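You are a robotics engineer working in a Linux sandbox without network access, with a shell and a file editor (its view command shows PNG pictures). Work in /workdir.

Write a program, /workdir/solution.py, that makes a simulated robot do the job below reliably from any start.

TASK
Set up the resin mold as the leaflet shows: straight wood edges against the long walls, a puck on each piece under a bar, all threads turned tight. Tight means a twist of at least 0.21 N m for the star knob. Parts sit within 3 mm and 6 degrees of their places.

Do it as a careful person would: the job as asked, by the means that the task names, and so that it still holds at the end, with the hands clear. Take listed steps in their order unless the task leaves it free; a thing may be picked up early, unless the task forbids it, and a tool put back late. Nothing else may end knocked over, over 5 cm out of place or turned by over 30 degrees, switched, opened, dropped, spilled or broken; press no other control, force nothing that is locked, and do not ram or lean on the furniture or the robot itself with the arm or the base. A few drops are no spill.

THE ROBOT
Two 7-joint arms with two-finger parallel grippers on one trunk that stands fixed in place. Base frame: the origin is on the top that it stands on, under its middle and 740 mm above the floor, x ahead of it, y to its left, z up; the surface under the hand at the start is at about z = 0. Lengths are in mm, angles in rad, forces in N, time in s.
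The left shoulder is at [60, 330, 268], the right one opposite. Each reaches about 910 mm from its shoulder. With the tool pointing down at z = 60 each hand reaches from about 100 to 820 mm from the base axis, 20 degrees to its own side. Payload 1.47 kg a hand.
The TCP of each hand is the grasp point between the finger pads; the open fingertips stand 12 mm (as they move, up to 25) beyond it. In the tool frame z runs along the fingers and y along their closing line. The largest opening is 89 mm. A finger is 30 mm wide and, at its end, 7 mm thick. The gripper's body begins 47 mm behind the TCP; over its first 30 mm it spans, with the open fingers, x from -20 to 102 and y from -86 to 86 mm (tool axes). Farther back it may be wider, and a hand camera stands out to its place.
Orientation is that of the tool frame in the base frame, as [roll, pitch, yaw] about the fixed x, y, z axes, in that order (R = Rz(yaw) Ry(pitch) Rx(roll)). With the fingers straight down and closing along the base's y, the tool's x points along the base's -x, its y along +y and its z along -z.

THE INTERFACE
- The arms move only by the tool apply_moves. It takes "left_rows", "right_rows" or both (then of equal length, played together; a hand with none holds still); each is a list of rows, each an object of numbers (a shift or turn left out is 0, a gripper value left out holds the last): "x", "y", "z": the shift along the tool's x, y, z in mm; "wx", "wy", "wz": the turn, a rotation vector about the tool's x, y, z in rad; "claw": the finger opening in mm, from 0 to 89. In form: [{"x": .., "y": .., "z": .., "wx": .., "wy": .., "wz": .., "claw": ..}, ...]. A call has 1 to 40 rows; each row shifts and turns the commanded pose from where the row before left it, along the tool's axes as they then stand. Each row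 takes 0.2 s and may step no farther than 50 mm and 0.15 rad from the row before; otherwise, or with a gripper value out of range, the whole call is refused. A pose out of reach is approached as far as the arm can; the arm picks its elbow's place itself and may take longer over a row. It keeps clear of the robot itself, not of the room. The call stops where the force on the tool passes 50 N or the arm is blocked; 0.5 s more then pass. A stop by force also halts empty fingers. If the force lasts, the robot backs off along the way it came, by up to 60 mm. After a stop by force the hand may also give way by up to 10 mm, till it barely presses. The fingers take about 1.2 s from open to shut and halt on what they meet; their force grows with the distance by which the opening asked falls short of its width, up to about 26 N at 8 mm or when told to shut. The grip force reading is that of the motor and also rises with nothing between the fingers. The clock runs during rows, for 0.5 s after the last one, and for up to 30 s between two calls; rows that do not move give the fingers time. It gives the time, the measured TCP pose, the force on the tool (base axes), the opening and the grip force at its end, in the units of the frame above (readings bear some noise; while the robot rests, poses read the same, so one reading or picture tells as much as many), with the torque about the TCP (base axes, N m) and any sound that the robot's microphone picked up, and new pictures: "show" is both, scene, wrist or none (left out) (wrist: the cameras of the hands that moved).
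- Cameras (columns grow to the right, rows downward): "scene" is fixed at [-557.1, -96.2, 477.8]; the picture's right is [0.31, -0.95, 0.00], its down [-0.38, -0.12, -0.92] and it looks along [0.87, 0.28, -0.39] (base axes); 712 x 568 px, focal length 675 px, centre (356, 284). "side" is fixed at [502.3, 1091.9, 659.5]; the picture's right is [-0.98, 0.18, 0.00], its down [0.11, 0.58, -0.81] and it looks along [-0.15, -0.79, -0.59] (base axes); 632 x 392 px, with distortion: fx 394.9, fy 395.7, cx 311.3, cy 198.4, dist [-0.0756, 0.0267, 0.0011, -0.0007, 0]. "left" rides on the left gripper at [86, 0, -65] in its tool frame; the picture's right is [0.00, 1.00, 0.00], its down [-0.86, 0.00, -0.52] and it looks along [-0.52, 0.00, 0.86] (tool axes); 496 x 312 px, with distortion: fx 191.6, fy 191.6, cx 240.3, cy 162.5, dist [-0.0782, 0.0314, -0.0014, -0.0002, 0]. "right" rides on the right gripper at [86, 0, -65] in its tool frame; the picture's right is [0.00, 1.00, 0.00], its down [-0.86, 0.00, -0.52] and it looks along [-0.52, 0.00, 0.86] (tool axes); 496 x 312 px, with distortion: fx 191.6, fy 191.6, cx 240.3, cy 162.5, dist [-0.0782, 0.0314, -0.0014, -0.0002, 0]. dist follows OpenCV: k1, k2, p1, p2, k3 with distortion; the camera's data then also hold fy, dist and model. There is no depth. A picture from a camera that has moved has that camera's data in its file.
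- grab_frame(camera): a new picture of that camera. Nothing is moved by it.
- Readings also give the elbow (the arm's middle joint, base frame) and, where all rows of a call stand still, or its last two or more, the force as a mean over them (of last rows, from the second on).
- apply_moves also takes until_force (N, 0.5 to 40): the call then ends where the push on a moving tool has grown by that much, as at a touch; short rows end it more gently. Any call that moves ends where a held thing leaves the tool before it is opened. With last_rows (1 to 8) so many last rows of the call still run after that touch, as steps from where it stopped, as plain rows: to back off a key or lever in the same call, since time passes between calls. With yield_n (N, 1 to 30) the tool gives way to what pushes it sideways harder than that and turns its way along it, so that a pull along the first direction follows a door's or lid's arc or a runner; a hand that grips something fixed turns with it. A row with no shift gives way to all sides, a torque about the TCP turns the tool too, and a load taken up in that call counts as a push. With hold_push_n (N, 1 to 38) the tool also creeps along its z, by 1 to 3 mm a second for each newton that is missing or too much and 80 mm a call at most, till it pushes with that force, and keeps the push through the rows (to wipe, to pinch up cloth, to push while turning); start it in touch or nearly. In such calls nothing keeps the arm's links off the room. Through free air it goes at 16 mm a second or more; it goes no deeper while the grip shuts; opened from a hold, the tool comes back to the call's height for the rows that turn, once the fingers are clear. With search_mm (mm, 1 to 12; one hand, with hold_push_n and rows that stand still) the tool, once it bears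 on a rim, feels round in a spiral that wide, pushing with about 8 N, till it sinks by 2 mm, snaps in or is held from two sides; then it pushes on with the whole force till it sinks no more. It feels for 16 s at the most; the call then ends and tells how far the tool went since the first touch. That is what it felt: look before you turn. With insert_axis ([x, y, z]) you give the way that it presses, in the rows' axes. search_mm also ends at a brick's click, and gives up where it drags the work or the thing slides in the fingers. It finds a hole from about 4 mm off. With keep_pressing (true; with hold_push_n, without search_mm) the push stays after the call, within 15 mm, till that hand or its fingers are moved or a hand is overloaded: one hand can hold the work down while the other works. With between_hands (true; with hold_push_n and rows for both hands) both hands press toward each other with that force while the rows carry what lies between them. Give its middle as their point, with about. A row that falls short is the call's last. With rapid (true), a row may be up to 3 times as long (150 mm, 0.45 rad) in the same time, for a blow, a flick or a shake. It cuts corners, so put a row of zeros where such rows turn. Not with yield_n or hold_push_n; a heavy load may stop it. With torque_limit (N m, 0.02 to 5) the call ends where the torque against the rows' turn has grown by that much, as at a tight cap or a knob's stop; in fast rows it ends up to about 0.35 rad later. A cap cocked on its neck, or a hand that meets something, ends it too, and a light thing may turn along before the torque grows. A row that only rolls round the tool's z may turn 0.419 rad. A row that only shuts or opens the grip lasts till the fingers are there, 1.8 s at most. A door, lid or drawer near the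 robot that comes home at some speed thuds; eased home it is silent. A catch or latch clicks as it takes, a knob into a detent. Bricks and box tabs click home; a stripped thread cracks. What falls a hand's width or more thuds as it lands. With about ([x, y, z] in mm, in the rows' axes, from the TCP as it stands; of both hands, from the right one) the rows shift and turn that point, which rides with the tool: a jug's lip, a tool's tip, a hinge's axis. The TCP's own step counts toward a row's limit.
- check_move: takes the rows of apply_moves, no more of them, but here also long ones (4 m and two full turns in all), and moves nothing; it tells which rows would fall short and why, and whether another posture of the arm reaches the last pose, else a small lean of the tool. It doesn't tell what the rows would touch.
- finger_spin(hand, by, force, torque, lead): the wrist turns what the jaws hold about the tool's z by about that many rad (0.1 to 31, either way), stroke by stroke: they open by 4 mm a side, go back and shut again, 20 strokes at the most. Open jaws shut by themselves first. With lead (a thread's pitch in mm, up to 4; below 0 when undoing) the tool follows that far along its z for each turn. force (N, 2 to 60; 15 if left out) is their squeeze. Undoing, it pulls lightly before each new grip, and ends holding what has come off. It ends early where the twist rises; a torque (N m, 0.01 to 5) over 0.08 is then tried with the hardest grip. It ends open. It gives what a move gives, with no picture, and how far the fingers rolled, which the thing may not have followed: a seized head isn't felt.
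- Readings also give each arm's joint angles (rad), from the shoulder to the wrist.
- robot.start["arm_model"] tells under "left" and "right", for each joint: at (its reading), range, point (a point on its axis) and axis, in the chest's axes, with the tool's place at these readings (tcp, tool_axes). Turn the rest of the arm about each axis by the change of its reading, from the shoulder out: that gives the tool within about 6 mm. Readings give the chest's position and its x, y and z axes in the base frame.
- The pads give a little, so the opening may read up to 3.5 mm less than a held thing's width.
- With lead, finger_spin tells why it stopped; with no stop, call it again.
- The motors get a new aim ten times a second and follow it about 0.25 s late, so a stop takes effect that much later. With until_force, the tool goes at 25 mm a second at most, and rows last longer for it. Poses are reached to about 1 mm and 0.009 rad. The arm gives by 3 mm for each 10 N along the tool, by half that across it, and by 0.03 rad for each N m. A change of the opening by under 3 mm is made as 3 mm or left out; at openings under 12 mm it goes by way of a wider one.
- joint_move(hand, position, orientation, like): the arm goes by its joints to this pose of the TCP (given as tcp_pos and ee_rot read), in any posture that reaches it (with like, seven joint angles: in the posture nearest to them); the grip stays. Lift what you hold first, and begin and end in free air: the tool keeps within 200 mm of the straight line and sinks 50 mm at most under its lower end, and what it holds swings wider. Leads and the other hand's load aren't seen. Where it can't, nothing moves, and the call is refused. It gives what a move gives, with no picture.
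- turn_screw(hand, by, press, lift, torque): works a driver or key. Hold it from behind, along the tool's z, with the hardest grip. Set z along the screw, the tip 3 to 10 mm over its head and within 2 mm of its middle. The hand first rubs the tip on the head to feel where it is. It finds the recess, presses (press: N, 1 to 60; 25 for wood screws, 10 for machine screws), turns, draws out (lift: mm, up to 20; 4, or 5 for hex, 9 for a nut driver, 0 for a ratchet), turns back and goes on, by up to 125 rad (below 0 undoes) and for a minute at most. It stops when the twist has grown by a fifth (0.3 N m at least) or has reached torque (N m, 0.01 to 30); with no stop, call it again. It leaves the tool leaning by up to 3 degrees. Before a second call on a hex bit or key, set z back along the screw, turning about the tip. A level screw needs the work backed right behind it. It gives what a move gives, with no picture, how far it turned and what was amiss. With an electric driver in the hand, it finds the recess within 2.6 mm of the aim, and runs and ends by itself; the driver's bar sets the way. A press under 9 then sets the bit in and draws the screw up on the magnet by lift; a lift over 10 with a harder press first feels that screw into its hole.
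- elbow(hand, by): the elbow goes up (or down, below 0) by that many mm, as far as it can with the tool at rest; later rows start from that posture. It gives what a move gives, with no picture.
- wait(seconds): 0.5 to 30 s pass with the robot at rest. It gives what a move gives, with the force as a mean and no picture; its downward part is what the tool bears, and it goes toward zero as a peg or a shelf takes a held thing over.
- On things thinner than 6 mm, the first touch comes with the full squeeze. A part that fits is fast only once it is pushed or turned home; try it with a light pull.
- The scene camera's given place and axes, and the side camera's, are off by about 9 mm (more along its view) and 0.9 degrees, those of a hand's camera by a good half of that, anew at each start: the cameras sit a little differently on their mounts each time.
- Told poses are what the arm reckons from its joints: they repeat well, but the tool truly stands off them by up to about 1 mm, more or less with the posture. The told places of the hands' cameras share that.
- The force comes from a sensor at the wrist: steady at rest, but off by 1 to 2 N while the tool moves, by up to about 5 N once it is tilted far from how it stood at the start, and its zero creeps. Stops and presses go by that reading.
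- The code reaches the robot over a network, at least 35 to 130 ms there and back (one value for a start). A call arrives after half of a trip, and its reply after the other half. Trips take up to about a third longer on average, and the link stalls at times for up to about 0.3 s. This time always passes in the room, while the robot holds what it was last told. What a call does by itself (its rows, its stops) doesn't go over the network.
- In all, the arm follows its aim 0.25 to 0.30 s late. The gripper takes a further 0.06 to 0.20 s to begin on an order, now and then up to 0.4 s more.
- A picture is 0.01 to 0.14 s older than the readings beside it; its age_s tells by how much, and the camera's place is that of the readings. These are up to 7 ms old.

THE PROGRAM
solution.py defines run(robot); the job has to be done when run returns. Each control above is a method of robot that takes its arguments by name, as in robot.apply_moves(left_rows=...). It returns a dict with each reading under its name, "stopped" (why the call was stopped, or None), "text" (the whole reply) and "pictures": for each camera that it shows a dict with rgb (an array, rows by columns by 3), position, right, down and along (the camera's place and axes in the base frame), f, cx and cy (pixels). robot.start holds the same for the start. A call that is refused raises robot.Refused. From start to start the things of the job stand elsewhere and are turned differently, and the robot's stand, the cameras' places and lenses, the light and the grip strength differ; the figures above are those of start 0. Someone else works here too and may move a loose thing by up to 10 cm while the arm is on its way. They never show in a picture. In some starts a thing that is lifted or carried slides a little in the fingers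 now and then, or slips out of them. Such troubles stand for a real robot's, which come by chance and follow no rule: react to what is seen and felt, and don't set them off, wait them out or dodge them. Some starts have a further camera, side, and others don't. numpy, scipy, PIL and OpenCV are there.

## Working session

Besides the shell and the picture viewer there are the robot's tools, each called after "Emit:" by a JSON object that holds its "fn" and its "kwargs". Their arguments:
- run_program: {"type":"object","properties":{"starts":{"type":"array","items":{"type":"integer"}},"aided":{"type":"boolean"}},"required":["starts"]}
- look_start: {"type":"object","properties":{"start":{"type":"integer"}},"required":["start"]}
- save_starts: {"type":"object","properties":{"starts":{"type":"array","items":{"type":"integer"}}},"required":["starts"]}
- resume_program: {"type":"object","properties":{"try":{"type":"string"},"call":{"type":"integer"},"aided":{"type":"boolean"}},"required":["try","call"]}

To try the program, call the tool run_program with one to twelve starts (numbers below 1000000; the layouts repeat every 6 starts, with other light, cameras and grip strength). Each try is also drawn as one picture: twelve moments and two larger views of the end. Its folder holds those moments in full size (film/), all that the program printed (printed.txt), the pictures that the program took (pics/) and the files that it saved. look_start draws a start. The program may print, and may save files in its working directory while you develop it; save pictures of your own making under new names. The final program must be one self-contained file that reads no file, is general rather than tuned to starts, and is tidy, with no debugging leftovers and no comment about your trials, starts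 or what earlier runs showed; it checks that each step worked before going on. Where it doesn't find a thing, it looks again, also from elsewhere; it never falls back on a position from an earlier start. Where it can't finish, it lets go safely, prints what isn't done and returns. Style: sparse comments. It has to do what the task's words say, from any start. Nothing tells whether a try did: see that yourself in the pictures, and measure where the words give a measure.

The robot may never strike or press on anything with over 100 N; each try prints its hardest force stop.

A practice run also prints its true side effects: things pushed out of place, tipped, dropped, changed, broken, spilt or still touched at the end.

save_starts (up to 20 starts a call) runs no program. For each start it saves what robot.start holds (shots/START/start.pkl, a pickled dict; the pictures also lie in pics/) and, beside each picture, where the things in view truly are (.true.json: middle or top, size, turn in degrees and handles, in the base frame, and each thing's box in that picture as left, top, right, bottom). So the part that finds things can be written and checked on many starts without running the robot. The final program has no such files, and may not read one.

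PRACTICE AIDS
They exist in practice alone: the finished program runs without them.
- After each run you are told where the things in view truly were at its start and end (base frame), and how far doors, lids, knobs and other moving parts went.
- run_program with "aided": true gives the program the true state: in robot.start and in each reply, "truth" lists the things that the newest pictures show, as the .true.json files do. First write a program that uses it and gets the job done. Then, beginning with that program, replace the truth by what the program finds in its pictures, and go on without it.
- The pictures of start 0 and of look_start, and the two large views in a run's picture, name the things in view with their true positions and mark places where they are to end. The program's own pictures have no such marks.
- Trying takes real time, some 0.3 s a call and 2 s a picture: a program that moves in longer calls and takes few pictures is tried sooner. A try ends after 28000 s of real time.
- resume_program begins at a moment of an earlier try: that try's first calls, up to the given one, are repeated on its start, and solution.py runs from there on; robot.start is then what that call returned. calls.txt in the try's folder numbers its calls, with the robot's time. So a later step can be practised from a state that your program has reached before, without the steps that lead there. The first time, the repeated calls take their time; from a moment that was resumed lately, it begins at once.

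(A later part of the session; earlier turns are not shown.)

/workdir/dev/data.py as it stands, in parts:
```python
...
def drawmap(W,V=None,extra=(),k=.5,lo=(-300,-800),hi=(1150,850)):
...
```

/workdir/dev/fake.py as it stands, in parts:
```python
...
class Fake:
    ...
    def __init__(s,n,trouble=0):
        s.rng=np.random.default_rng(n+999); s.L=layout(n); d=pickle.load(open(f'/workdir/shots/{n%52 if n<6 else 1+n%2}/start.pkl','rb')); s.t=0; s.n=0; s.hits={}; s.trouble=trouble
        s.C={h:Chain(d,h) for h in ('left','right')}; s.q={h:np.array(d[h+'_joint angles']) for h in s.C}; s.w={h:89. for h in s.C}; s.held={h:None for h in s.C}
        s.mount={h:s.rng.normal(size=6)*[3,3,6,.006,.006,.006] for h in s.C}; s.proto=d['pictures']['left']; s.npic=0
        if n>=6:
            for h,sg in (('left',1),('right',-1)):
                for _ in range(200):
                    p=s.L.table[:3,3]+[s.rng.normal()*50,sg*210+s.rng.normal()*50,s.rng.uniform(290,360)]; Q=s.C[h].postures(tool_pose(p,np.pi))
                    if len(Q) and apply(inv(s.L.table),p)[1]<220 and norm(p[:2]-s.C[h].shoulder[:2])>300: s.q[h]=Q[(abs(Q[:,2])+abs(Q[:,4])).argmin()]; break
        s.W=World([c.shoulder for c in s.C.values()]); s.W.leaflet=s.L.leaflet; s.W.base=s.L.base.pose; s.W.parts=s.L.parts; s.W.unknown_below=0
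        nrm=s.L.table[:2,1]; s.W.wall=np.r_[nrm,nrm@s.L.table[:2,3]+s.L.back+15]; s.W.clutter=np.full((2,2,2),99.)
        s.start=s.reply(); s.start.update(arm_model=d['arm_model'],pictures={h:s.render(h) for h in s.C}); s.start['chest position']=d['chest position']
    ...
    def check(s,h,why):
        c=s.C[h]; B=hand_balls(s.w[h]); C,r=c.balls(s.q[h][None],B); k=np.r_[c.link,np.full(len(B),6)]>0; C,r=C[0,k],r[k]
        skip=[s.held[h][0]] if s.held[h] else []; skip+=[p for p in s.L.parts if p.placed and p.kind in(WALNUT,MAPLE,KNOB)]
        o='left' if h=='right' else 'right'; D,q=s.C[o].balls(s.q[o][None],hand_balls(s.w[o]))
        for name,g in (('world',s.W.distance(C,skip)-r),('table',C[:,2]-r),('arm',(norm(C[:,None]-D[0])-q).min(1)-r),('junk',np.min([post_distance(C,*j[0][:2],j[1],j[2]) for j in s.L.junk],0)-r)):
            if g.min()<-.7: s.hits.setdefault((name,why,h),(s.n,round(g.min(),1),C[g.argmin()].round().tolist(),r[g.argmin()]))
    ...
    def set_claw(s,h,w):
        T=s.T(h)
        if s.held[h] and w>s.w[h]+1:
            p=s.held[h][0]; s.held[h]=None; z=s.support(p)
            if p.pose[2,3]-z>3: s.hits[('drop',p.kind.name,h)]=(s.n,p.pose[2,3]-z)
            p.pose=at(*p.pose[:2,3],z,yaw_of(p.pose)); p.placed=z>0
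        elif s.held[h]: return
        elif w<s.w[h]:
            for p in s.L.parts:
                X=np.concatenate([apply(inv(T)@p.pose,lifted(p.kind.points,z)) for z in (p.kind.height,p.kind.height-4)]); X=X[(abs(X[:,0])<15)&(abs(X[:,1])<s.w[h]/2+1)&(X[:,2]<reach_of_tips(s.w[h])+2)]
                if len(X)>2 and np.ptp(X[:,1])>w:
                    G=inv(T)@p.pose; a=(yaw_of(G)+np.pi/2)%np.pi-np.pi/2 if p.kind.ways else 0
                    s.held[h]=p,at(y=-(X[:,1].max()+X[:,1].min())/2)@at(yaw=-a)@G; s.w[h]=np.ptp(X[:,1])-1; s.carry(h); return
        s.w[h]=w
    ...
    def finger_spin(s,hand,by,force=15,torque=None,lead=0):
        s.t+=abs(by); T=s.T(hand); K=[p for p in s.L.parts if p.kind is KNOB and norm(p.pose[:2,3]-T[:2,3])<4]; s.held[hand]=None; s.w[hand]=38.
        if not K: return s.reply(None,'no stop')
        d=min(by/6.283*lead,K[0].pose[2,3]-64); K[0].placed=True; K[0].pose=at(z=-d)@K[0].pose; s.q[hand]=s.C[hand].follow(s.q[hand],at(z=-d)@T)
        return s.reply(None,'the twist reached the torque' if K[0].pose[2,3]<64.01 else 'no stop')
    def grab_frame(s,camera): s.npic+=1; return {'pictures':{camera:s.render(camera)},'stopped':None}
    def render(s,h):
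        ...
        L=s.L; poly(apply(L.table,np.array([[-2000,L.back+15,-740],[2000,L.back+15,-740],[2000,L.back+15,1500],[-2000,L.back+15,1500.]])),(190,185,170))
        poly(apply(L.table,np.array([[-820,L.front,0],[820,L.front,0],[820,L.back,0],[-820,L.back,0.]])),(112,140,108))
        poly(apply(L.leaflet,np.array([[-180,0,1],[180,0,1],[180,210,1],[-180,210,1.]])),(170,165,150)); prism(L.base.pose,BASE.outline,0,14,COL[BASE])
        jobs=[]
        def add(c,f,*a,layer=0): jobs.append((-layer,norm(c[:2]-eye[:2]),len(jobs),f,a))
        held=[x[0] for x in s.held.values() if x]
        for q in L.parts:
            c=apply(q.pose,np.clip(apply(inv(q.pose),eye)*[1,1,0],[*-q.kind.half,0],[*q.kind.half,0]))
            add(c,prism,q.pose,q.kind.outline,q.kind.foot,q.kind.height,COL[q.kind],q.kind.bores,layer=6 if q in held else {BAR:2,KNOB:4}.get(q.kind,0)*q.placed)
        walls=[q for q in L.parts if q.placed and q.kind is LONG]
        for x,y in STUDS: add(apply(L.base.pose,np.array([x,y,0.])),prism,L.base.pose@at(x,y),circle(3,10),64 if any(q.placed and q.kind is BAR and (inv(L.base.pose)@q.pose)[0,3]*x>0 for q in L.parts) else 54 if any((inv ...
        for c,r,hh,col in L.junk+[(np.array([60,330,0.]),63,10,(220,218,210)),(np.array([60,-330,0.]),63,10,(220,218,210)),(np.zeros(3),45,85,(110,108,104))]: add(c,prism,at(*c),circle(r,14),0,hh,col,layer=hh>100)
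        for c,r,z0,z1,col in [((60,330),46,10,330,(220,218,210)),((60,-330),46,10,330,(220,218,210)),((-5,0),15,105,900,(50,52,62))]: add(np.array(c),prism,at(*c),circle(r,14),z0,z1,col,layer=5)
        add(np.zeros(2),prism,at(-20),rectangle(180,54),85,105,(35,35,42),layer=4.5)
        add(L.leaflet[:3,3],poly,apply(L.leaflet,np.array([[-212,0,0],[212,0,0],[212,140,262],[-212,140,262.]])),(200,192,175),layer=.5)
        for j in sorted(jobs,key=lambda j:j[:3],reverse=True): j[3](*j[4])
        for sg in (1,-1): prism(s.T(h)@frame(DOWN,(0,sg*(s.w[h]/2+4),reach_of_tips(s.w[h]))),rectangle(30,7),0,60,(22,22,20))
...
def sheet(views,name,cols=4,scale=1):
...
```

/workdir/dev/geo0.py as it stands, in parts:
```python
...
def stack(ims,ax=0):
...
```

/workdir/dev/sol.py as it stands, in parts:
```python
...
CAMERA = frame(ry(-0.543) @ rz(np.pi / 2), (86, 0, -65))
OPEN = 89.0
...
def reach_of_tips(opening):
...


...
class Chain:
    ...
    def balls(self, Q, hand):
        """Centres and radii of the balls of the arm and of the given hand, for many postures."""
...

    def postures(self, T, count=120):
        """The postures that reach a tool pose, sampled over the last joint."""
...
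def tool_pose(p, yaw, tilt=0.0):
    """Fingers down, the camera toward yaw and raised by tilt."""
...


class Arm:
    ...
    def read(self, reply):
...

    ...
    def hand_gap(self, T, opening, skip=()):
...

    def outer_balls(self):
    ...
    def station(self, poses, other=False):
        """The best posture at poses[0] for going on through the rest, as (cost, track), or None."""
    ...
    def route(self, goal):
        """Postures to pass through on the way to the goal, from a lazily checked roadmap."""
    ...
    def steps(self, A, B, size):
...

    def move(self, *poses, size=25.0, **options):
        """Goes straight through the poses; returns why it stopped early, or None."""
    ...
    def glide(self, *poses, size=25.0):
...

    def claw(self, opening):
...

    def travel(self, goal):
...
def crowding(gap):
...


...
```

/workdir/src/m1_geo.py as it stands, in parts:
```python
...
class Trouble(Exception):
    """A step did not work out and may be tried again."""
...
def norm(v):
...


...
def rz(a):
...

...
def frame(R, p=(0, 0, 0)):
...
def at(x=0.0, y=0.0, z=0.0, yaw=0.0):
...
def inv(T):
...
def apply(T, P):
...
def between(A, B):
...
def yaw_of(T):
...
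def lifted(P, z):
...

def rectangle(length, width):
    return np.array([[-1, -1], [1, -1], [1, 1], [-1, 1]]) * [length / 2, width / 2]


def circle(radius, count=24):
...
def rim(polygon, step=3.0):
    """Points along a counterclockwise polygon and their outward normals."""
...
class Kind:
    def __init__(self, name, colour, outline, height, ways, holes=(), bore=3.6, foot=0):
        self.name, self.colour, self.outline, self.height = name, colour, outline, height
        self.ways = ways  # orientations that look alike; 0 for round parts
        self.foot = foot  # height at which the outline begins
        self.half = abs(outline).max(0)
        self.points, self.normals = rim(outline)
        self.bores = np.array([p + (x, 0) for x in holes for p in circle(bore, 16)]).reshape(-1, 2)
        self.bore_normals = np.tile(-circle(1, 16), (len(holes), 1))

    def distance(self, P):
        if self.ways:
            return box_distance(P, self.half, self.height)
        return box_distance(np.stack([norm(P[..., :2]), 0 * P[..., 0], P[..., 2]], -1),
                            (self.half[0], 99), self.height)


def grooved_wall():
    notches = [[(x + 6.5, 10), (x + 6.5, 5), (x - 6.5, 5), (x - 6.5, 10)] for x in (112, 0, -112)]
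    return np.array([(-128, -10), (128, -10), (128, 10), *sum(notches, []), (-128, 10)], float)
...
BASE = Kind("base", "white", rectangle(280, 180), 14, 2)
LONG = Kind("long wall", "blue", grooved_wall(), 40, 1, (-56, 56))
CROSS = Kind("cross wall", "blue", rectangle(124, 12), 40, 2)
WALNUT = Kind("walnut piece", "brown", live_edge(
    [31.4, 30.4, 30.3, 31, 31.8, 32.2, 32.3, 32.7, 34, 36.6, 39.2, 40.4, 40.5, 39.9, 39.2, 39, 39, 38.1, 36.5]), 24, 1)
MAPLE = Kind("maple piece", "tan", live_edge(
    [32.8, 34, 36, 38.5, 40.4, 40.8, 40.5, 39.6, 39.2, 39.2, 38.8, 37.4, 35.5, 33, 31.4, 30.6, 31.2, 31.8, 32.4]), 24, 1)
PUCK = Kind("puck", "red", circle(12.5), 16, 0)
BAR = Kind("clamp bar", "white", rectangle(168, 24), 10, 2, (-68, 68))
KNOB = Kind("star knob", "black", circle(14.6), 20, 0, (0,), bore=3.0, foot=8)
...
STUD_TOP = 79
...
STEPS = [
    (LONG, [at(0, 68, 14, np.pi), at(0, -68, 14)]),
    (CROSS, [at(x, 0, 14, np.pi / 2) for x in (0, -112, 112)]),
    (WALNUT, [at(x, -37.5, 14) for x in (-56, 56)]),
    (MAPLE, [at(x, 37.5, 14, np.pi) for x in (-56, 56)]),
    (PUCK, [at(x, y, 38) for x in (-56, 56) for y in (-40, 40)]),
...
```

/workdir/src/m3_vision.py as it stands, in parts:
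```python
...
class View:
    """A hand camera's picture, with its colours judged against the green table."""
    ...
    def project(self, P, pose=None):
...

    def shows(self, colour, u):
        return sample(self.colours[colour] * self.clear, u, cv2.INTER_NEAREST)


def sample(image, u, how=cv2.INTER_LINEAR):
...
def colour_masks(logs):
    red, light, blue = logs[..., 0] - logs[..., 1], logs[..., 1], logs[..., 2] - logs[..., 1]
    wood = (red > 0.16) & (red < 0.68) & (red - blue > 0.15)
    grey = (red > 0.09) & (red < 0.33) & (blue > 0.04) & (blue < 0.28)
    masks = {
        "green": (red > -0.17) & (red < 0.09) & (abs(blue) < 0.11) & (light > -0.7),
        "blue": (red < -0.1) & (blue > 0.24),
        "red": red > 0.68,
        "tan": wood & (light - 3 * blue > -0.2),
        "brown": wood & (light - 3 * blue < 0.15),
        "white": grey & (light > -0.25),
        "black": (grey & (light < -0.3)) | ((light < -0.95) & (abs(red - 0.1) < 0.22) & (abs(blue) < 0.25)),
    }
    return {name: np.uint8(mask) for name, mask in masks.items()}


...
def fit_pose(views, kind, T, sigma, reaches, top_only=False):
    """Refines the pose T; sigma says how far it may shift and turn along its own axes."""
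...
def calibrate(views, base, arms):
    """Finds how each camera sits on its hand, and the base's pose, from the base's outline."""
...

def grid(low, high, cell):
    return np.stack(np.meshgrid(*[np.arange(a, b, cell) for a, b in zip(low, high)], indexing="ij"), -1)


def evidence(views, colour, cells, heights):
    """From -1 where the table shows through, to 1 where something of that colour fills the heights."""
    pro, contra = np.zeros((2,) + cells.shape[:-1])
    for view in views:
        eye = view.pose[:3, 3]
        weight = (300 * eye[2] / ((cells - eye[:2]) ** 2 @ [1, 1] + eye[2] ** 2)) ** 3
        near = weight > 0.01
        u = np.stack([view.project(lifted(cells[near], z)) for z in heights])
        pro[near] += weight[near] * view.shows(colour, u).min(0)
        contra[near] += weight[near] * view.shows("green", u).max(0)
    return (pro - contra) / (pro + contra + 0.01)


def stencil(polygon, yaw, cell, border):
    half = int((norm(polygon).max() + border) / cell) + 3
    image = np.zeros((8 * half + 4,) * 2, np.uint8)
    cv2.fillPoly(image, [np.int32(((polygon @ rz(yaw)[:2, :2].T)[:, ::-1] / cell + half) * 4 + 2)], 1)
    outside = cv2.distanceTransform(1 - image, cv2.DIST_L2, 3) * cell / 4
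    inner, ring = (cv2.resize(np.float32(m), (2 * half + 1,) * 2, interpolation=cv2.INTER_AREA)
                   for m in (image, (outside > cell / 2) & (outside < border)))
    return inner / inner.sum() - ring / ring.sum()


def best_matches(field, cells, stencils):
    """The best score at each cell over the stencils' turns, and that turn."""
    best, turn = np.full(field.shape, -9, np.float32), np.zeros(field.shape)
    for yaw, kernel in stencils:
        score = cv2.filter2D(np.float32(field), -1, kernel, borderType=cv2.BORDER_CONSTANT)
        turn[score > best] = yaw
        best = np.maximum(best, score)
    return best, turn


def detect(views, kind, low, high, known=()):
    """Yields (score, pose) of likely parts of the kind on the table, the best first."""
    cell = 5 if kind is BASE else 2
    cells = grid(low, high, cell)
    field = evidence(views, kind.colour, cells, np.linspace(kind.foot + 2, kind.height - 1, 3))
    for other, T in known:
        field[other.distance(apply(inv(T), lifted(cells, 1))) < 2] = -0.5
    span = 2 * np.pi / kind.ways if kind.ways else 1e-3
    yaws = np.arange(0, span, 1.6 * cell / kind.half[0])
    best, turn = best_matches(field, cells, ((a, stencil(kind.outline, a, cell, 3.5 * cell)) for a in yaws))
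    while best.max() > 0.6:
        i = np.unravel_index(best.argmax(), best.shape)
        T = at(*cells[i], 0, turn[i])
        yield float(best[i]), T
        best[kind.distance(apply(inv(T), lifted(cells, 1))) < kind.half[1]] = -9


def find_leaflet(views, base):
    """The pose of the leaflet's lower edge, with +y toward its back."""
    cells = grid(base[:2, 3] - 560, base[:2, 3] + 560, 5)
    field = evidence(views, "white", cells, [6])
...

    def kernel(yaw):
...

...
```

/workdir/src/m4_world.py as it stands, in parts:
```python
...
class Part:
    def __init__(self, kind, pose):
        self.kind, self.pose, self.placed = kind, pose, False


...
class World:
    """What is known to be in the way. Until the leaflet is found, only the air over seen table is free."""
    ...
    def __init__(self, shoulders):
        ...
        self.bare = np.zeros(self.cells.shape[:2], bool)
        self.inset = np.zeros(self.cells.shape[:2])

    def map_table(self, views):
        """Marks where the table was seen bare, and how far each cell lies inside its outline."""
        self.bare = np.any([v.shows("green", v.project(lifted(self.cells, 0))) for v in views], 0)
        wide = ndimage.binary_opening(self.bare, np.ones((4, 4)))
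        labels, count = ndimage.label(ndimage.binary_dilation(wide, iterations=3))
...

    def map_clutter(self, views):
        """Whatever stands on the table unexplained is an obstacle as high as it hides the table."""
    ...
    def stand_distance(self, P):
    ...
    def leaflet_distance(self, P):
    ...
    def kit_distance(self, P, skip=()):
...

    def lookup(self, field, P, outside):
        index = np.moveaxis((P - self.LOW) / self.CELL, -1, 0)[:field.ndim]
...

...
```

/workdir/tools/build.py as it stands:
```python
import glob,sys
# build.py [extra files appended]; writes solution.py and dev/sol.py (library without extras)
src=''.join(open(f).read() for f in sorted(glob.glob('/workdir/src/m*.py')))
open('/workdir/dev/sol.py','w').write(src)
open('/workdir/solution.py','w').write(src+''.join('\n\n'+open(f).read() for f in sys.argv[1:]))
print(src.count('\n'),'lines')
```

View /workdir/view/a.png

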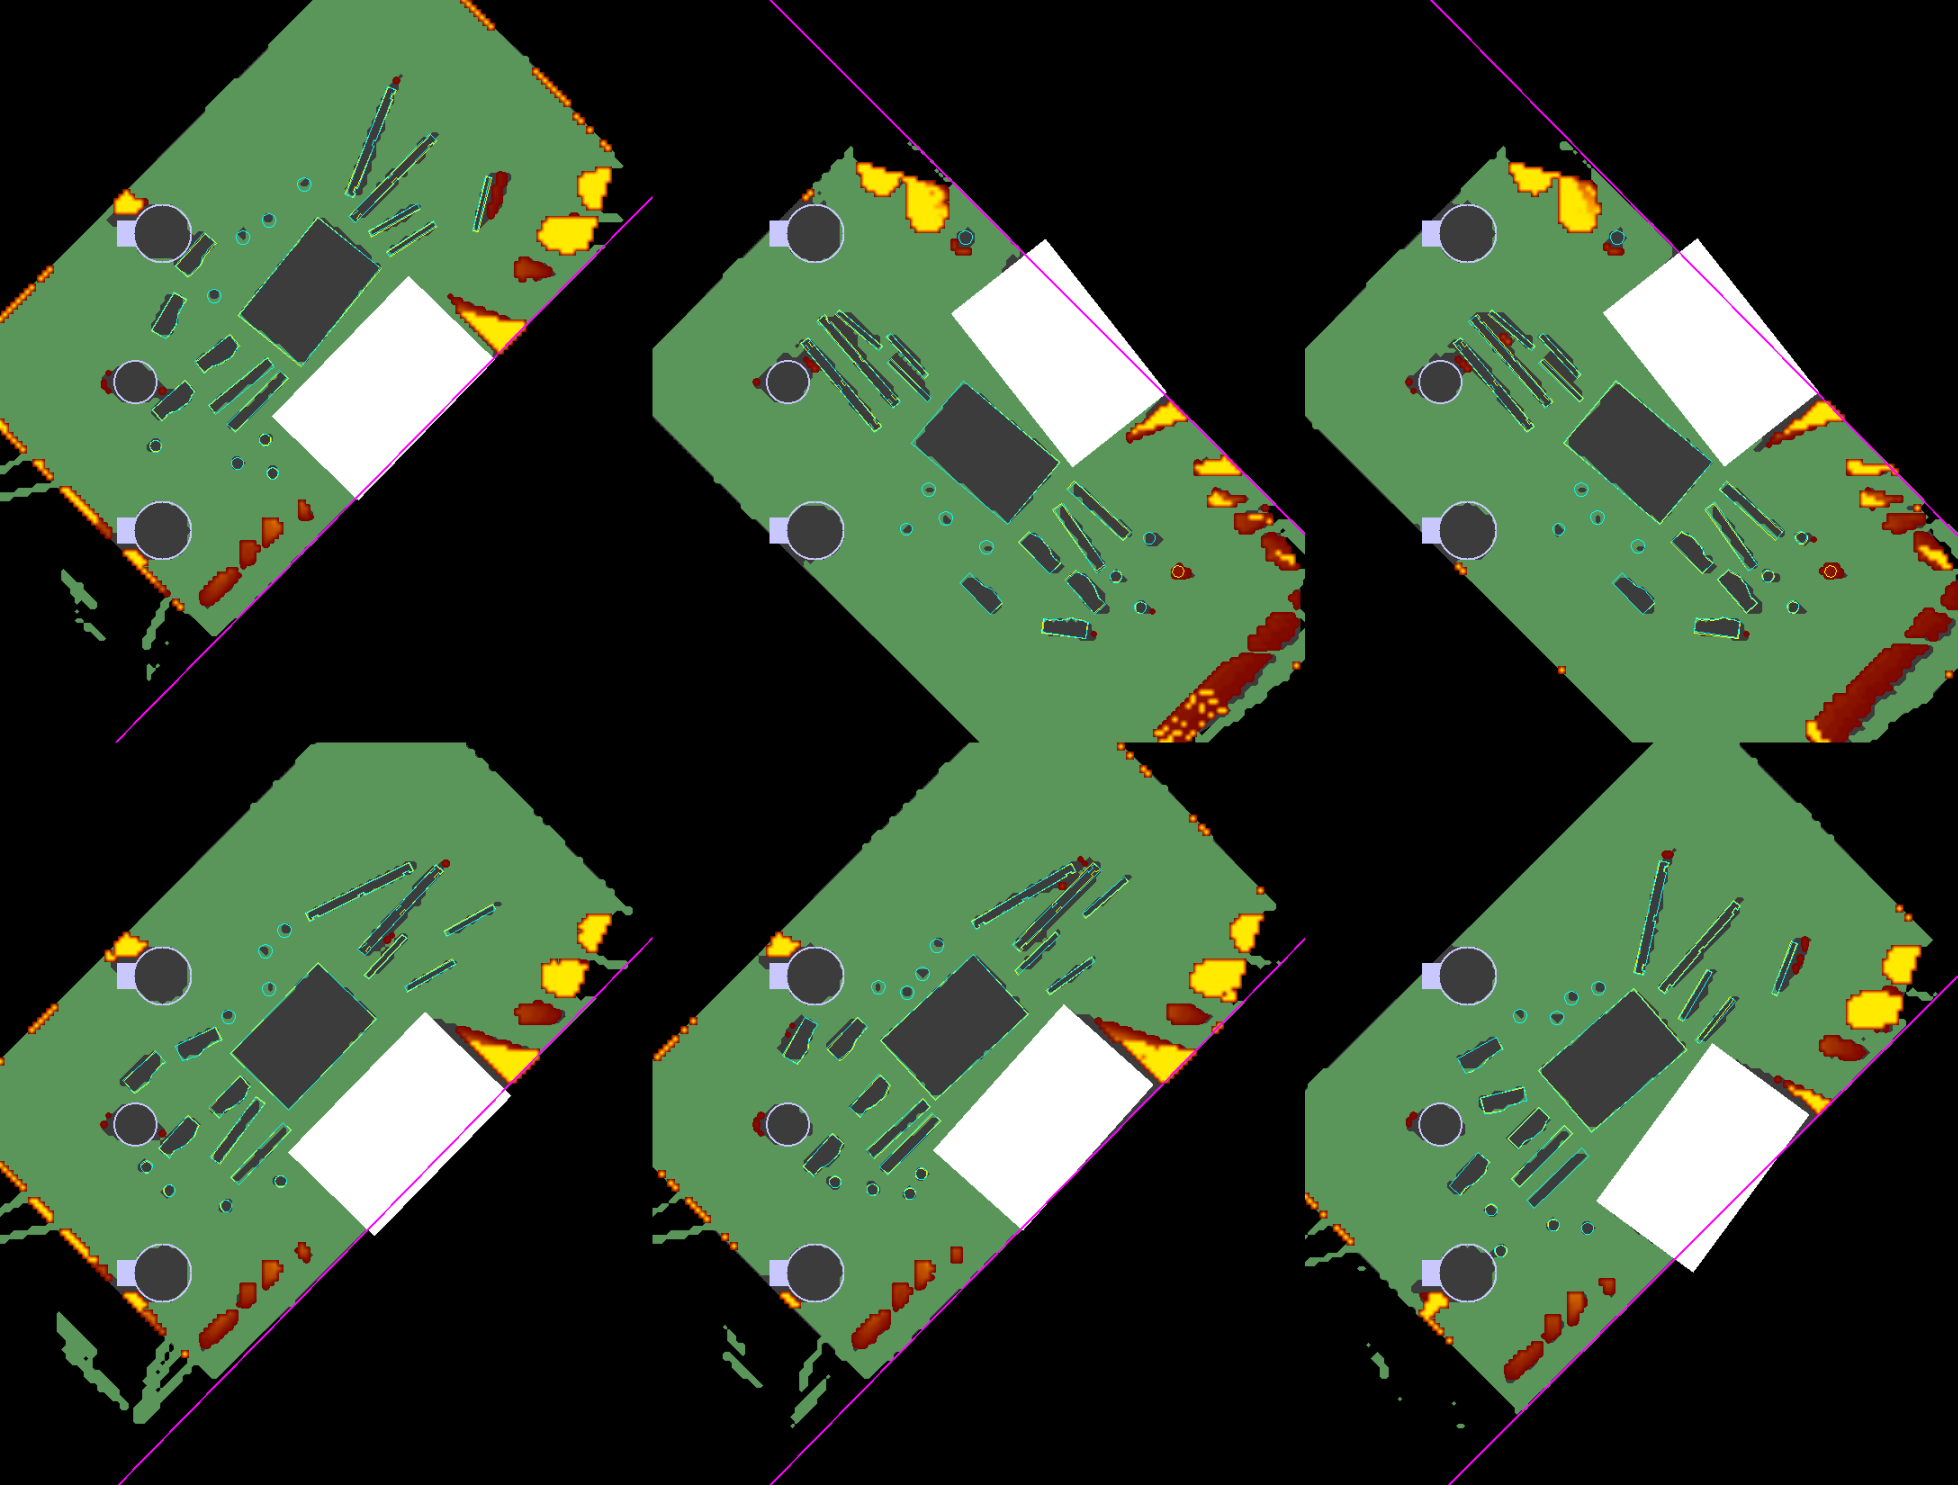

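```bash
cd /workdir; python - <<'E'
s=open('src/m3_vision.py').read()
s=s.replace('''        "black": (grey & (light < -0.3))''','''        "shade": (red < 0) & (light < -0.42),
        "black": (grey & (light < -0.12))''')
a=s.index('def evidence'); b=s.index('def stencil')
s=s[:a]+'''def evidence(views, colour, cells, heights):
    """From -1 where the table shows through, to 1 where something of that colour fills the heights."""
    pro, contra = np.zeros((2,) + cells.shape[:-1])
    for view in views:
        weight = view.closeness(cells)
        near = weight > 0.01
        u = np.stack([view.project(lifted(cells[near], z)) for z in heights])
        empty = view.shows("green", u).max(0) | view.shows("shade", u[-1])
        pro[near] += weight[near] * (view.shows(colour, u).min(0) > empty)
        contra[near] += weight[near] * empty
    return (pro - contra) / (pro + contra + 0.01)


'''+s[b:]
s=s.replace('''    def shows(self, colour, u):''','''    def closeness(self, xy):
        """How well table places are seen: 1 from 300 mm right above."""
        eye = self.pose[:3, 3]
        return (300 * eye[2] / (norm(xy - eye[:2]) ** 2 + eye[2] ** 2)) ** 3

    def sees(self, P):
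        return sample(self.clear, self.project(P), cv2.INTER_NEAREST) > 0

    def shows(self, colour, u):''')
a=s.index('def detect'); b=s.index('def find_leaflet')
s=s[:a]+'''def detect(views, kind, region, taken):
    """Lists (score, pose) of likely parts of the kind in a region of the table, the best first.

    taken(points) tells which places are filled by known things.
    """
    cell = 5 if kind is BASE else 2
    heights = np.linspace(kind.foot + 2, kind.height - 1, 3)
    coarse = grid(*region, 5)
    likely = (evidence(views, kind.colour, coarse, heights[2:]) > 0) & ~taken(lifted(coarse, 1))
    span = 2 * np.pi / kind.ways if kind.ways else 1e-3
    stencils = [(a, stencil(kind.outline, a, cell, 3.5 * cell)) for a in np.arange(0, span, 1.6 * cell / kind.half[0])]
    found = []
    for box in ndimage.find_objects(ndimage.label(ndimage.binary_dilation(likely, iterations=4))[0]):
        if likely[box].sum() * 25 < 0.8 * kind.half.prod():
            continue
        cells = grid(coarse[box][0, 0], coarse[box][-1, -1], cell)
        field = np.where(taken(lifted(cells, 1)), -0.5, evidence(views, kind.colour, cells, heights))
        best, turn = best_matches(field, cells, stencils)
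        while best.max() > 0.6:
            i = np.unravel_index(best.argmax(), best.shape)
            found.append((float(best[i]), at(*cells[i], 0, turn[i])))
            best[kind.distance(apply(inv(found[-1][1]), lifted(cells, 1))) < kind.half[1]] = -9
    return sorted(found, key=lambda f: -f[0])


def shares(view, kind, T):
    """The shares of a part's top that are in view, that show its colour, and that show bare table."""
    P = apply(T, lifted(kind.inside, kind.height))
    seen, u = view.sees(P), view.project(P)
    return [seen.mean()] + [view.shows(c, u).sum() / max(seen.sum(), 1) for c in (kind.colour, "green")]


def right_way_round(views, kind, T):
    """T or its half turn, whichever has the notches where the pictures show them."""
    if kind.ways != 1:
        return T
    vote = 0
    for view in views:
        top, gone, kept = (apply(T, lifted(P, kind.height)) for P in (kind.inside, kind.notches, -kind.notches))
        both = view.sees(gone) & view.sees(kept)
        if both.any() and view.sees(top).any():
            colour = np.median(sample(view.rgb, view.project(top[view.sees(top)])), 0)
            odd = [norm(sample(view.rgb, view.project(P[both])) - colour).clip(0, 60).sum() for P in (gone, kept)]
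            vote += view.closeness(T[:2, 3]) * (odd[0] - odd[1])
    return T if vote >= 0 else T @ at(yaw=np.pi)


'''+s[b:]
a=s.index('def grid('); b=s.index('def evidence'); g=s[a:b]; s=s[:a]+s[b:]
s=s.replace('def best_matches(field, cells, stencils)','def best_matches(field, stencils)').replace('best_matches(field, cells, ','best_matches(field, ')
open('src/m3_vision.py','w').write(s)
s=open('src/m1_geo.py').read()
s=s.replace('def rectangle(',g+'def rectangle(')
s=s.replace('''        self.bore_normals = np.tile(-circle(1, 16), (len(holes), 1))
''','''        self.bore_normals = np.tile(-circle(1, 16), (len(holes), 1))
        cells = grid(0.8 - self.half, self.half, 1.5 if self.half[1] < 30 else 10).reshape(-1, 2)
        depth, turned = (np.array([cv2.pointPolygonTest(np.float32(outline), p, True) for p in (s * cells).tolist()])
                         for s in (1, -1))
        self.inside = cells[depth > 2]
        self.notches = cells[(depth < -1) & (turned > 1.5)]

    def turns(self):
        count = self.ways or 12
        return [at(yaw=2 * np.pi * i / count) for i in range(count)]
''')
open('src/m1_geo.py','w').write(s)
s=open('src/m4_world.py').read()
s=s.replace('''        self.kind, self.pose, self.placed = kind, pose, False
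''','''        self.kind, self.pose = kind, pose
        self.sure = False
        self.slot = None
''')
s=s.replace('''        self.bare = np.any([v.shows("green", v.project(lifted(self.cells, 0))) for v in views], 0)
''','''        self.bare = np.any([v.shows("green", v.project(lifted(self.cells, 0))) for v in views], 0)
''')
s=s.replace('''    def lookup(self''','''    def taken(self, P):
        near = np.min([self.stand_distance(P), self.leaflet_distance(P), self.kit_distance(P)], 0)
        return (near < 1.5) | (self.lookup(self.inset, P, 0) <= 0)

    def lookup(self''')
open('src/m4_world.py','w').write(s)
E
cat > src/m6_job.py <<'E'


# ---------------------------------------------------------------- grasps

HOVER = 100.0  # height of a carried part's underside, and of empty fingertips
WOOD_GAP = 16.0  # room for a finger between a wall and a piece of wood

# Per kind: offset of the best grip, heights of the fingertips above its underside, greatest tilt for fitting it.
GRIPS = {LONG: (0, (18, 27), 0.3), CROSS: (0, (18, 27), 0.3), WALNUT: (10, (10,), 0.3), MAPLE: (-10, (10,), 0.3),
         PUCK: (0, (3.5,), 0.6), BAR: (0, (2,), 0.3), KNOB: (0, (6,), 0)}


class Grasp:
    """A tool pose in a part's frame."""

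    def __init__(self, kind, offset, flip, tilt, low, play):
        middle, lows, most_tilt = GRIPS[kind]
        y = kind.points[abs(kind.points[:, 0] - middle - offset) < 15, 1]
        self.width, self.opening = np.ptp(y), np.ptp(y) + 2 * play
        tips = (middle + offset, (y.max() + y.min()) / 2, low + 15 * np.sin(tilt))
        self.pose = tool_pose(tips, flip, tilt) @ at(z=-reach_of_tips(self.width))
        self.fits = tilt <= most_tilt and abs(offset) <= 0.26 * kind.half[0]
        self.cost = 4 * abs(offset) / kind.half[0] + 4 * tilt + (low != lows[0]) + (6 - play) / 3


def grasps(kind):
    offsets = np.array([0, -0.125, 0.125, -0.25, 0.25, -0.45, 0.45]) * kind.half[0] if kind.ways else [0]
    if kind in (WALNUT, MAPLE):
        offsets = np.r_[offsets[:3], np.array([-34, -20, 20, 34]) - GRIPS[kind][0]]
    options = itertools.product(offsets, (0, np.pi)[:1 + (kind.ways == 1)], (0, 0.26, 0.52, 0.75), GRIPS[kind][1], (6, 3))
    return sorted((Grasp(kind, *option) for option in options), key=lambda g: g.cost)


def raised(T, by):
    return at(z=by) @ T


class Stop:
    """Where a hand takes or leaves a part: the part's pose and the arm's postures from above it down to it."""

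    def __init__(self, cost, pose, track, thing):
        self.cost, self.pose, self.track, self.thing = cost, pose, track, thing


# ---------------------------------------------------------------- the job

class Job:
    def __init__(self, robot):
        self.robot = robot
        self.arms = [Arm(robot, name) for name in ("left", "right")]
        self.world = World([arm.chain.shoulder for arm in self.arms])
        for arm, other in zip(self.arms, self.arms[::-1]):
            arm.world, arm.other = self.world, other
        self.active = self.arms[0]
        self.views = []
        self.grasps = {kind: grasps(kind) for kind in GRIPS}

    # Getting about

    def make_room(self, arm, postures):
        """Parks the other arm if it is near the way through these postures."""
        other = arm.other
        way = np.concatenate([np.linspace(a, b, 6) for a, b in zip([arm.q, *postures], postures)])
        C, r = arm.chain.balls(way, arm.outer_balls())

        def room(q):
            D, s = other.chain.balls(q[None], other.outer_balls())
            moving = norm(D[0] - other.chain.shoulder) > 170
            return ((norm(C[:, :, None] - D[0, moving]) - s[moving]).min(2) - r).min()

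        if room(other.q) > 90 and arm.gap(way, True, True).min() > min(25, arm.gap(way, True).min() - 1):
            return
        options = []
        for yaw, radius in itertools.product(np.radians(np.arange(-165, 180, 15)), (300, 400)):
            T = tool_pose(other.chain.shoulder + rz(yaw) @ [radius, 0, 50], yaw)
            found = other.station([T]) if other.hand_gap(T, OPEN) > 30 else None
            if found:
                q, now = found[1][0], other.q
                other.q = q
                tight = crowding(arm.gap(way, True, True).min())
                other.q = now
                outside = max(0, -self.world.lookup(self.world.inset, T[:3, 3], -200)) / 100
                options.append((found[0] + 2 * tight + outside + crowding(room(q) / 4), q))
        for _, q in sorted(options, key=lambda o: o[0])[:4]:
            try:
                other.route(q)
            except Trouble:
                continue
            return other.travel(q)

    def go(self, arm, goal, later=()):
        self.make_room(arm, [goal, *later])
        arm.travel(goal)
        self.active = arm

    def visit(self, options, parking=True):
        """Brings a hand to the cheapest of the (cost, arm, pose) options that it can reach."""
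        best = None
        for cost, arm, T in sorted(options, key=lambda o: o[0]):
            if best and cost > best[0] - 0.5:
                break
            found = arm.station([T], other=not parking) if arm.hand_gap(T, arm.opening) > 25 else None
            if found and arm.gap(found[1], True, not parking)[0] > 20 and (not best or cost + found[0] < best[0]):
                best = cost + found[0], arm, found[1][0]
        if best is None:
            raise Trouble("there is no free pose to look from")
        if parking:
            self.go(best[1], best[2])
        else:
            best[1].travel(best[2])
        return best[1]

    # Looking

    def look(self, arm):
        self.views.append(arm.look())
        return self.views[-1]

    def look_at(self, point, distance=280, arms=None, heading=None):
        options = []
        for arm, yaw, tilt, far in itertools.product(
                arms or self.arms, np.arange(12) * np.pi / 6, (0.5, 0.25, 0, -0.25), (1, 1.3)):
            R = tool_pose((0, 0, 0), yaw, tilt)
            camera = R @ CAMERA
            T = frame(R[:3, :3], np.r_[point[:2], 10] - camera[:3, 3] - far * distance * camera[:3, 2])
            aside = 0 if heading is None else 3 * (1 - np.cos(yaw - heading))
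            options.append((4 * (0.5 - tilt) + 4 * (far - 1) + aside + (arm is not self.active), arm, T))
        return self.look(self.visit(options))

    def look_around(self, headings, spot):
        """Pictures from above everything, over table that has been seen."""
        for yaw, arm in itertools.product(headings, self.arms):
            self.world.map_table(self.views)
            side = np.sign(arm.chain.shoulder[1])
            places = grid((200, -80), (500, 400), 40).reshape(-1, 2)
            try:
                self.visit([(norm(p - spot) / 40, arm, tool_pose((p[0], side * p[1], 380), -side * yaw))
                            for p in places], parking=False)
            except Trouble:
                continue
            self.look(arm)

    def survey(self):
        world = self.world
        for arm in self.arms:
            self.views.append(View(self.robot.start["pictures"][arm.name], arm))
            arm.claw(OPEN)
            if arm.pose[2, 3] < 345:
                arm.glide(raised(arm.pose, 350 - arm.pose[2, 3]))
        for spot in ((320, 160), (440, 80), (240, 280)):
            self.look_around(np.radians([150, 60, -30, -120]), spot)
            found = detect(self.views, BASE, ((-100, -900), (1000, 900)), lambda P: P[..., 2] < 0)
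            if found and found[0][0] > 1.2:
                world.base = calibrate(self.views, found[0][1], self.arms)[0]
                world.leaflet = find_leaflet(self.views, world.base)
                if world.leaflet is not None:
                    break
        else:
            raise Trouble("the base or the leaflet was not found")
        if world.base[:2, 1] @ world.leaflet[:2, 1] < 0:
            world.base = world.base @ at(yaw=np.pi)
        self.update_parts()
        for arm in self.arms:
            for k, distance in enumerate((215, 260, 215, 260)):
                try:
                    self.look_at(world.base[:3, 3], distance, [arm], yaw_of(world.base) + k * np.pi / 2)
                except Trouble:
                    continue
        world.base = calibrate(self.views, world.base, self.arms)[0]
        self.take_stock()

    def update_parts(self):
        """Keeps the parts that are certain, and seeks the others in the pictures at hand."""
        world = self.world
        world.parts = [p for p in world.parts if p.sure]
        if world.surveying:
            world.map_table(self.views)
        inside = world.cells[world.inset > 0]
        hints = []
        for kind, slots in STEPS:
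            missing = len(slots) - sum(p.kind is kind for p in world.parts)
            for score, T in detect(self.views, kind, (inside.min(0), inside.max(0)), world.taken) if missing else ():
                if missing and score > 0.9 and world.taken(apply(T, lifted(kind.inside, 1))).mean() < 0.15:
                    world.parts.append(self.settle(kind, T))
                    missing -= 1
                elif missing:
                    hints.append(T[:2, 3])
        if world.surveying:
            world.map_clutter(self.views)
        return hints

    def settle(self, kind, T):
        """A detection refined in its best pictures."""
        def quality(view):
            return view.closeness(T[:2, 3]) * np.prod(shares(view, kind, T)[:2])

        views = sorted(self.views, key=quality)[-3:]
        T = right_way_round(views, kind, T)
        part = Part(kind, fit_pose(views, kind, T, [3, 3, 0, 0, 0, 0.04 * bool(kind.ways)], (3, 2, 2))[0])
        part.sure = quality(views[-1]) > 0.4
        return part

    def take_stock(self, near=None):
        """Looks until every part has been seen from close by."""
        world, tried = self.world, []
        total = sum(len(slots) for _, slots in STEPS)
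        for _ in range(30):
            hints = self.update_parts()
            spots = [p.pose[:2, 3] for p in world.parts if not p.sure]
            if len(world.parts) < total:
                cells = world.cells[::12, ::12][world.inset[::12, ::12] > 40]
                cells = cells[np.min([norm(cells - s[:2]) for s in world.shoulders], 0) < 850]
                spots += hints + sorted(cells, key=lambda c: norm(c - (world.base[:2, 3] if near is None else near)))
            spots = [s for s in spots if all(norm(s - t) > 110 for t in tried)]
            if not spots:
                break
            group = [p.pose[:2, 3] for p in world.parts if not p.sure and norm(p.pose[:2, 3] - spots[0]) < 200]
            tried.append((spots[0] + np.mean(group + spots[:1], 0)) / 2)
            try:
                self.look_at(tried[-1])
            except Trouble:
                continue
        for part in world.parts:
            part.sure = True
        world.surveying = False

    # Planning

    def stop(self, arm, grasp, pose, opening, thing, skip, extra=()):
        """Plans the way down to a part's pose; extra tool poses must be reached afterwards."""
        T = pose @ grasp.pose
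        if norm(T[:2, 3] - arm.chain.shoulder[:2]) > 950 or not len(arm.chain.postures(T, 40)):
            return None
        rise = HOVER - pose[2, 3]
        gap = min(arm.hand_gap(raised(T, h), opening, skip) for h in np.r_[0, 10, np.linspace(20, rise, 5)])
        if gap < 1 or arm.hand_gap(raised(T, rise), OPEN, skip) < 3:
            return None
        found = arm.station([raised(T, rise), T, *extra])
        return found and Stop(found[0] + max(0, 5 - gap) / 2, pose, found[1], thing)

    def take_stop(self, arm, grasp, parts):
        stops = [self.stop(arm, grasp, p.pose @ turn, grasp.opening, p, (p,)) for p in parts for turn in p.kind.turns()]
        return min(filter(None, stops), key=lambda s: s.cost, default=None)

    def leave_stop(self, arm, grasp, kind, slots, part):
        stops = []
        for slot, turn in itertools.product(slots, kind.turns()):
            pose, extra = self.world.base @ slot, ()
            if kind in (WALNUT, MAPLE):
                extra = push_poses(pose, kind, grasp.pose)
                pose = pose @ at(y=WOOD_GAP)
            stops.append(self.stop(arm, grasp, pose @ turn, grasp.width + 5, slot, (part,), extra))
        return min(filter(None, stops), key=lambda s: s.cost, default=None)

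    def direct_plan(self, kind, parts, slots):
        """The cheapest way for one hand to take one of the parts straight to one of the slots."""
        best = None
        for grasp in self.grasps[kind]:
            if best and grasp.cost > best[0] - 2:
                break
            for arm in self.arms if grasp.fits else ():
                take = self.take_stop(arm, grasp, parts)
                leave = take and self.leave_stop(arm, grasp, kind, slots, take.thing)
                if leave:
                    cost = grasp.cost + take.cost + leave.cost + (arm is not self.active)
                    if not best or cost < best[0]:
                        best = cost, arm, grasp, take, leave
        return best and best[1:]

    def free_spots(self, part):
        """Poses on bare table with room for the hand all round, the handiest first."""
        world, kind = self.world, part.kind
        cells = world.cells[::3, ::3][world.inset[::3, ::3] > 50]
        reach = np.array([norm(cells - s[:2]) for s in world.shoulders])
        cost = norm(cells - part.pose[:2, 3]) / 300 + (np.maximum(0, abs(reach - 470) - 170).sum(0)) / 150
        ground = lifted(world.cells, 5)
        room = np.minimum(world.distance(ground, (part,)), world.inset)
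        spots = []
        for yaw in np.arange(0, 2 * np.pi, np.pi / 6) if kind.ways else [0]:
            outline = lifted(rim(rectangle(*2 * kind.half), 12)[0], 0) @ rz(yaw).T
            least = world.lookup(room, lifted(cells, 0)[:, None] + outline, 0).min(1)
            turn = 0.3 * (1 - np.cos(yaw - yaw_of(part.pose)))
            spots += [(c + turn + max(0, 60 - g) / 30, at(*p, 0, yaw)) for c, g, p in zip(cost, least, cells) if g > 28]
        return [T for _, T in sorted(spots, key=lambda s: s[0])]

    def fetch_plan(self, kind, parts, slots):
        """A way to move one of the parts to a spot from which it can go straight to a slot."""
        spots = {}
        for grasp, arm in itertools.product(self.grasps[kind], self.arms):
            take = self.take_stop(arm, grasp, parts)
            if not take:
                continue
            part = take.thing
            if part not in spots:
                spots[part] = self.free_spots(part)
            tested = []
            for spot in spots[part][:600]:
                if len(tested) == 4:
                    break
                if any(norm(between(spot, T) * [1, 1, 1, 0, 0, 60]) < 70 for T in tested):
                    continue
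                stops = [self.stop(arm, grasp, spot @ turn, grasp.opening, None, (part,)) for turn in kind.turns()]
                leave = min(filter(None, stops), key=lambda s: s.cost, default=None)
                if leave:
                    tested.append(spot)
                    was, part.pose = part.pose, spot
                    onward = not slots or self.direct_plan(kind, [part], slots)
                    part.pose = was
                    if onward:
                        return arm, grasp, take, leave
        return None

    # Handling

    def confirm(self, part, view, turn):
        """Measures a loose part anew; anything unexpected is trouble."""
        kind = part.kind
        seen, coloured, bare = shares(view, kind, part.pose)
        T, spread, count = fit_pose([view], kind, part.pose, [3, 3, 0, 0, 0, 0.04 * bool(kind.ways)], (8, 4, 2, 2))
        if shares(view, kind, T)[1] < 0.7 or count < 10:
            part.sure = False
            raise Trouble(f"the {kind.name} is not where it was")
        if not kind.ways:
            T = at(*T[:3, 3], yaw_of(part.pose))
        part.pose = T
        return T @ turn

    def take(self, arm, grasp, stop, later):
        part = stop.thing
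        turn = inv(part.pose) @ stop.pose
        self.go(arm, stop.track[0], [stop.track[-1], *later])
        if arm.opening < OPEN - 4:
            arm.claw(OPEN)
        view = self.look(arm)
        T = self.confirm(part, view, turn) @ grasp.pose
        if right_way_round([view], part.kind, part.pose) is not part.pose:
            part.pose = part.pose @ at(yaw=np.pi)
            raise Trouble(f"the {part.kind.name} lies the other way round")
        arm.claw(grasp.opening)
        arm.glide(raised(T, 50), raised(T, 36))
        T = self.confirm(part, self.look(arm), turn) @ grasp.pose
        if arm.hand_gap(T, grasp.opening, (part,)) < 0:
            raise Trouble(f"there is no room for the fingers beside the {part.kind.name}")
        if arm.move(raised(T, 28), T, size=4, until_force=6):
            part.sure = False
            raise Trouble(f"the fingers met something beside the {part.kind.name}")
        arm.claw(0)
        if not -4.5 < arm.opening - grasp.width < 2.5:
            part.sure = False
            raise Trouble(f"the {part.kind.name} was not gripped")
        part.pose = part.pose @ turn
        arm.held, arm.in_hand = part, inv(grasp.pose)
        arm.glide(raised(T, 10), raised(T, HOVER), size=15)

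    def measure_held(self, arm, view):
        kind = arm.held.kind
        sigma = [2, 0.5, 1.5, 0.004, 0.02, 0.008] if kind.ways else [2, 0.5, 1, 0, 0, 0]
        T, spread, count = fit_pose([view], kind, view.tool @ arm.in_hand, sigma, (8, 4, 2, 2))
        print("   held", between(view.tool @ arm.in_hand, T).round(3), spread.round(3), count)
        arm.in_hand = inv(view.tool) @ T

    def measure_base(self, view):
        T, spread, count = fit_pose([view], BASE, self.world.base, [1, 1, 0, 0, 0, 0.01], (6, 3, 2), True)
        print("   base", between(self.world.base, T).round(3), spread.round(3), count)
        for part in self.world.parts:
            if part.slot is not None:
                part.pose = T @ inv(self.world.base) @ part.pose
        self.world.base = T

    def leave(self, arm, grasp, stop):
        world, part, slot = self.world, arm.held, stop.thing
        kind = part.kind
        on_base = inv(world.base) @ stop.pose
        self.go(arm, stop.track[0], stop.track[-1:])
        entry = 0 if slot is None else ENTRY[kind] - stop.pose[2, 3]
        for height in (entry + 4, entry + 3):
            view = self.look(arm)
            self.measure_held(arm, view)
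            if slot is not None:
                self.measure_base(view)
            goal = stop.pose if slot is None else world.base @ on_base
            T = goal @ inv(arm.in_hand)
            print("   off", between(raised(T, arm.pose[2, 3] - T[2, 3]), arm.pose).round(3))
            arm.glide(raised(T, height + 5), raised(T, height), size=10)
        seat = 14 if kind is KNOB and slot is not None else 0
        short = self.lower(arm, raised(T, seat))
        print("   short", short, arm.force)
        if short > 2:
            raise Trouble(f"the {kind.name} did not go in")
        if seat:
            self.tighten(arm)
        else:
            arm.claw(grasp.width + 5)
        part.pose, part.slot, arm.held = goal, slot, None
        if kind in (WALNUT, MAPLE) and slot is not None:
            self.push_home(arm, part, grasp)
        arm.glide(raised(arm.pose, 10), raised(T, HOVER - goal[2, 3]), size=15)
        view = self.look(arm)
        T, spread, count = fit_pose([view], kind, part.pose, [2, 2, 0, 0, 0, 0.03 * bool(kind.ways)], (6, 3, 2))
        print("   left at", between(part.pose, T).round(3), count)

    def lower(self, arm, T):
        """Goes down till something is felt, slowly at first and at last; returns the height left above T."""
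        drop = arm.pose[2, 3] - T[2, 3]
        marks = [drop, max(drop - 7, 3), 3, -4]
        rows = []
        for a, b, size in zip(marks, marks[1:], (1, 4, 1)):
            rows += arm.steps(raised(T, a), raised(T, b), size) if a > b else []
        arm.rows(rows[:40], until_force=6)
        return arm.pose[2, 3] - T[2, 3]

    def push_home(self, arm, part, grasp):
        """One finger pushes the wood against its wall; the other one stays outside the mold."""
        goal = self.world.base @ part.slot
        above, beside, home = push_poses(goal, part.kind, grasp.pose)
        arm.glide(raised(arm.pose, 10), raised(arm.pose, 40), size=15)
        arm.claw(OPEN)
        arm.glide(above)
        if arm.move(beside, size=4, until_force=6):
            raise Trouble(f"a finger met something beside the {part.kind.name}")
        print("   push", arm.move(home, size=1.5, until_force=4), between(home, arm.pose).round(2), arm.force)
        arm.glide(at(*goal[:3, 1] * 3) @ arm.pose)
        part.pose = goal

    def tighten(self, arm):
        for _ in range(6):
            reply = arm.read(self.robot.finger_spin(hand=arm.name, by=31, force=15, torque=0.3, lead=1.0))
            print("   spin", arm.pose[:3, 3].round(1), reply["stopped"], reply["text"][:300])
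            if reply["stopped"]:
                break

    def advance(self, kind, slots):
        """Moves one part of the kind onward."""
        parts = [p for p in self.world.parts if p.kind is kind and p.slot is None]
        plan = self.direct_plan(kind, parts, slots) or self.fetch_plan(kind, parts, slots)
        if not plan:
            raise Trouble(f"no hand can take a {kind.name}")
        arm, grasp, take, leave = plan
        print(kind.name, arm.name, take.pose[:2, 3].round(), "->", leave.pose[:2, 3].round(), "slot" if leave.thing is not None else "spot",
              round(grasp.cost, 1), round(take.cost, 1), round(leave.cost, 1))
        self.take(arm, grasp, take, leave.track[[0, -1]])
        self.leave(arm, grasp, leave)

    def open_slots(self, slots):
        return [s for s in slots if not any(p.slot is s for p in self.world.parts)]


ENTRY = {LONG: STUD_TOP, CROSS: 54, WALNUT: 54, MAPLE: 54, PUCK: 54, BAR: STUD_TOP, KNOB: STUD_TOP}


def push_poses(goal, kind, grip):
    """Tool poses that bring one open finger down behind a piece of wood and push it to the goal."""
    R = frame(grip[:3, :3])
    top = kind.outline[:, 1].max()
    tips = [(GRIPS[kind][0], top - OPEN / 2 + dy, z + 15 * abs(grip[2, 0]))
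            for dy, z in ((WOOD_GAP + 3, 50), (WOOD_GAP + 3, 13), (-0.5, 13))]
    return [goal @ at(*p) @ R @ at(z=-reach_of_tips(OPEN)) for p in tips]
E
sed -i 's/        self.inset = np.zeros(self.cells.shape\[:2\])/&\n        self.surveying = True/' src/m4_world.py
sed -i 's/p.placed/getattr(p,"placed",False)/g; s/q.placed/getattr(q,"placed",False)/g' dev/fake.py
python - <<'E'
s=open('/workdir/dev/fake.py').read()
s=s.replace('getattr(p,"placed",False)=','p.placed=').replace("s.W.unknown_below=0","pass").replace("np.full((2,2,2),99.)","np.full((2,2,2),999.)")
s=s.replace("return s.reply(None,'the twist reached the torque' if K[0].pose[2,3]<64.01 else 'no stop')","return s.reply('tight' if K[0].pose[2,3]<64.01 else None,'')")
open('/workdir/dev/fake.py','w').write(s)
E
python tools/build.py; cd dev; cat > t1.py <<'E'
from data import *
import time,traceback
for n in map(int,sys.argv[1:]):
    t=time.time(); r=Fake(n); job=Job(r)
    try:
        job.survey(); print('survey',r.n,r.npic,round(r.t),round(time.time()-t,1),len(job.world.parts),max(min(norm(p.pose[:2,3]-q.pose[:2,3]) for q in r.L.parts if q.kind is p.kind) for p in job.world.parts))
        sheet([drawmap(job.world,extra=r.L.parts)],'a',1)
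        for kind,slots in STEPS:
            while job.open_slots(slots): t0=time.time(); job.advance(kind,job.open_slots(slots)); print('  took',round(time.time()-t0,1))
    except Trouble as e: traceback.print_exc()
    print(n,r.n,r.npic,round(r.t),r.hits,round(time.time()-t,1),r.score())
E
python t1.py 0 2>&1 | grep -v "^   " | tail -60
```

```text
1296 lines
Traceback (most recent call last):
  File "/workdir/dev/t1.py", line 6, in <module>
  File "/workdir/dev/sol.py", line 1005, in survey
  File "/workdir/dev/sol.py", line 967, in look_at
  File "/workdir/dev/sol.py", line 947, in visit
  File "/workdir/dev/sol.py", line 931, in go
  File "/workdir/dev/sol.py", line 921, in make_room
  File "/workdir/dev/sol.py", line 629, in lookup
RuntimeError: input and output rank must be > 0
```

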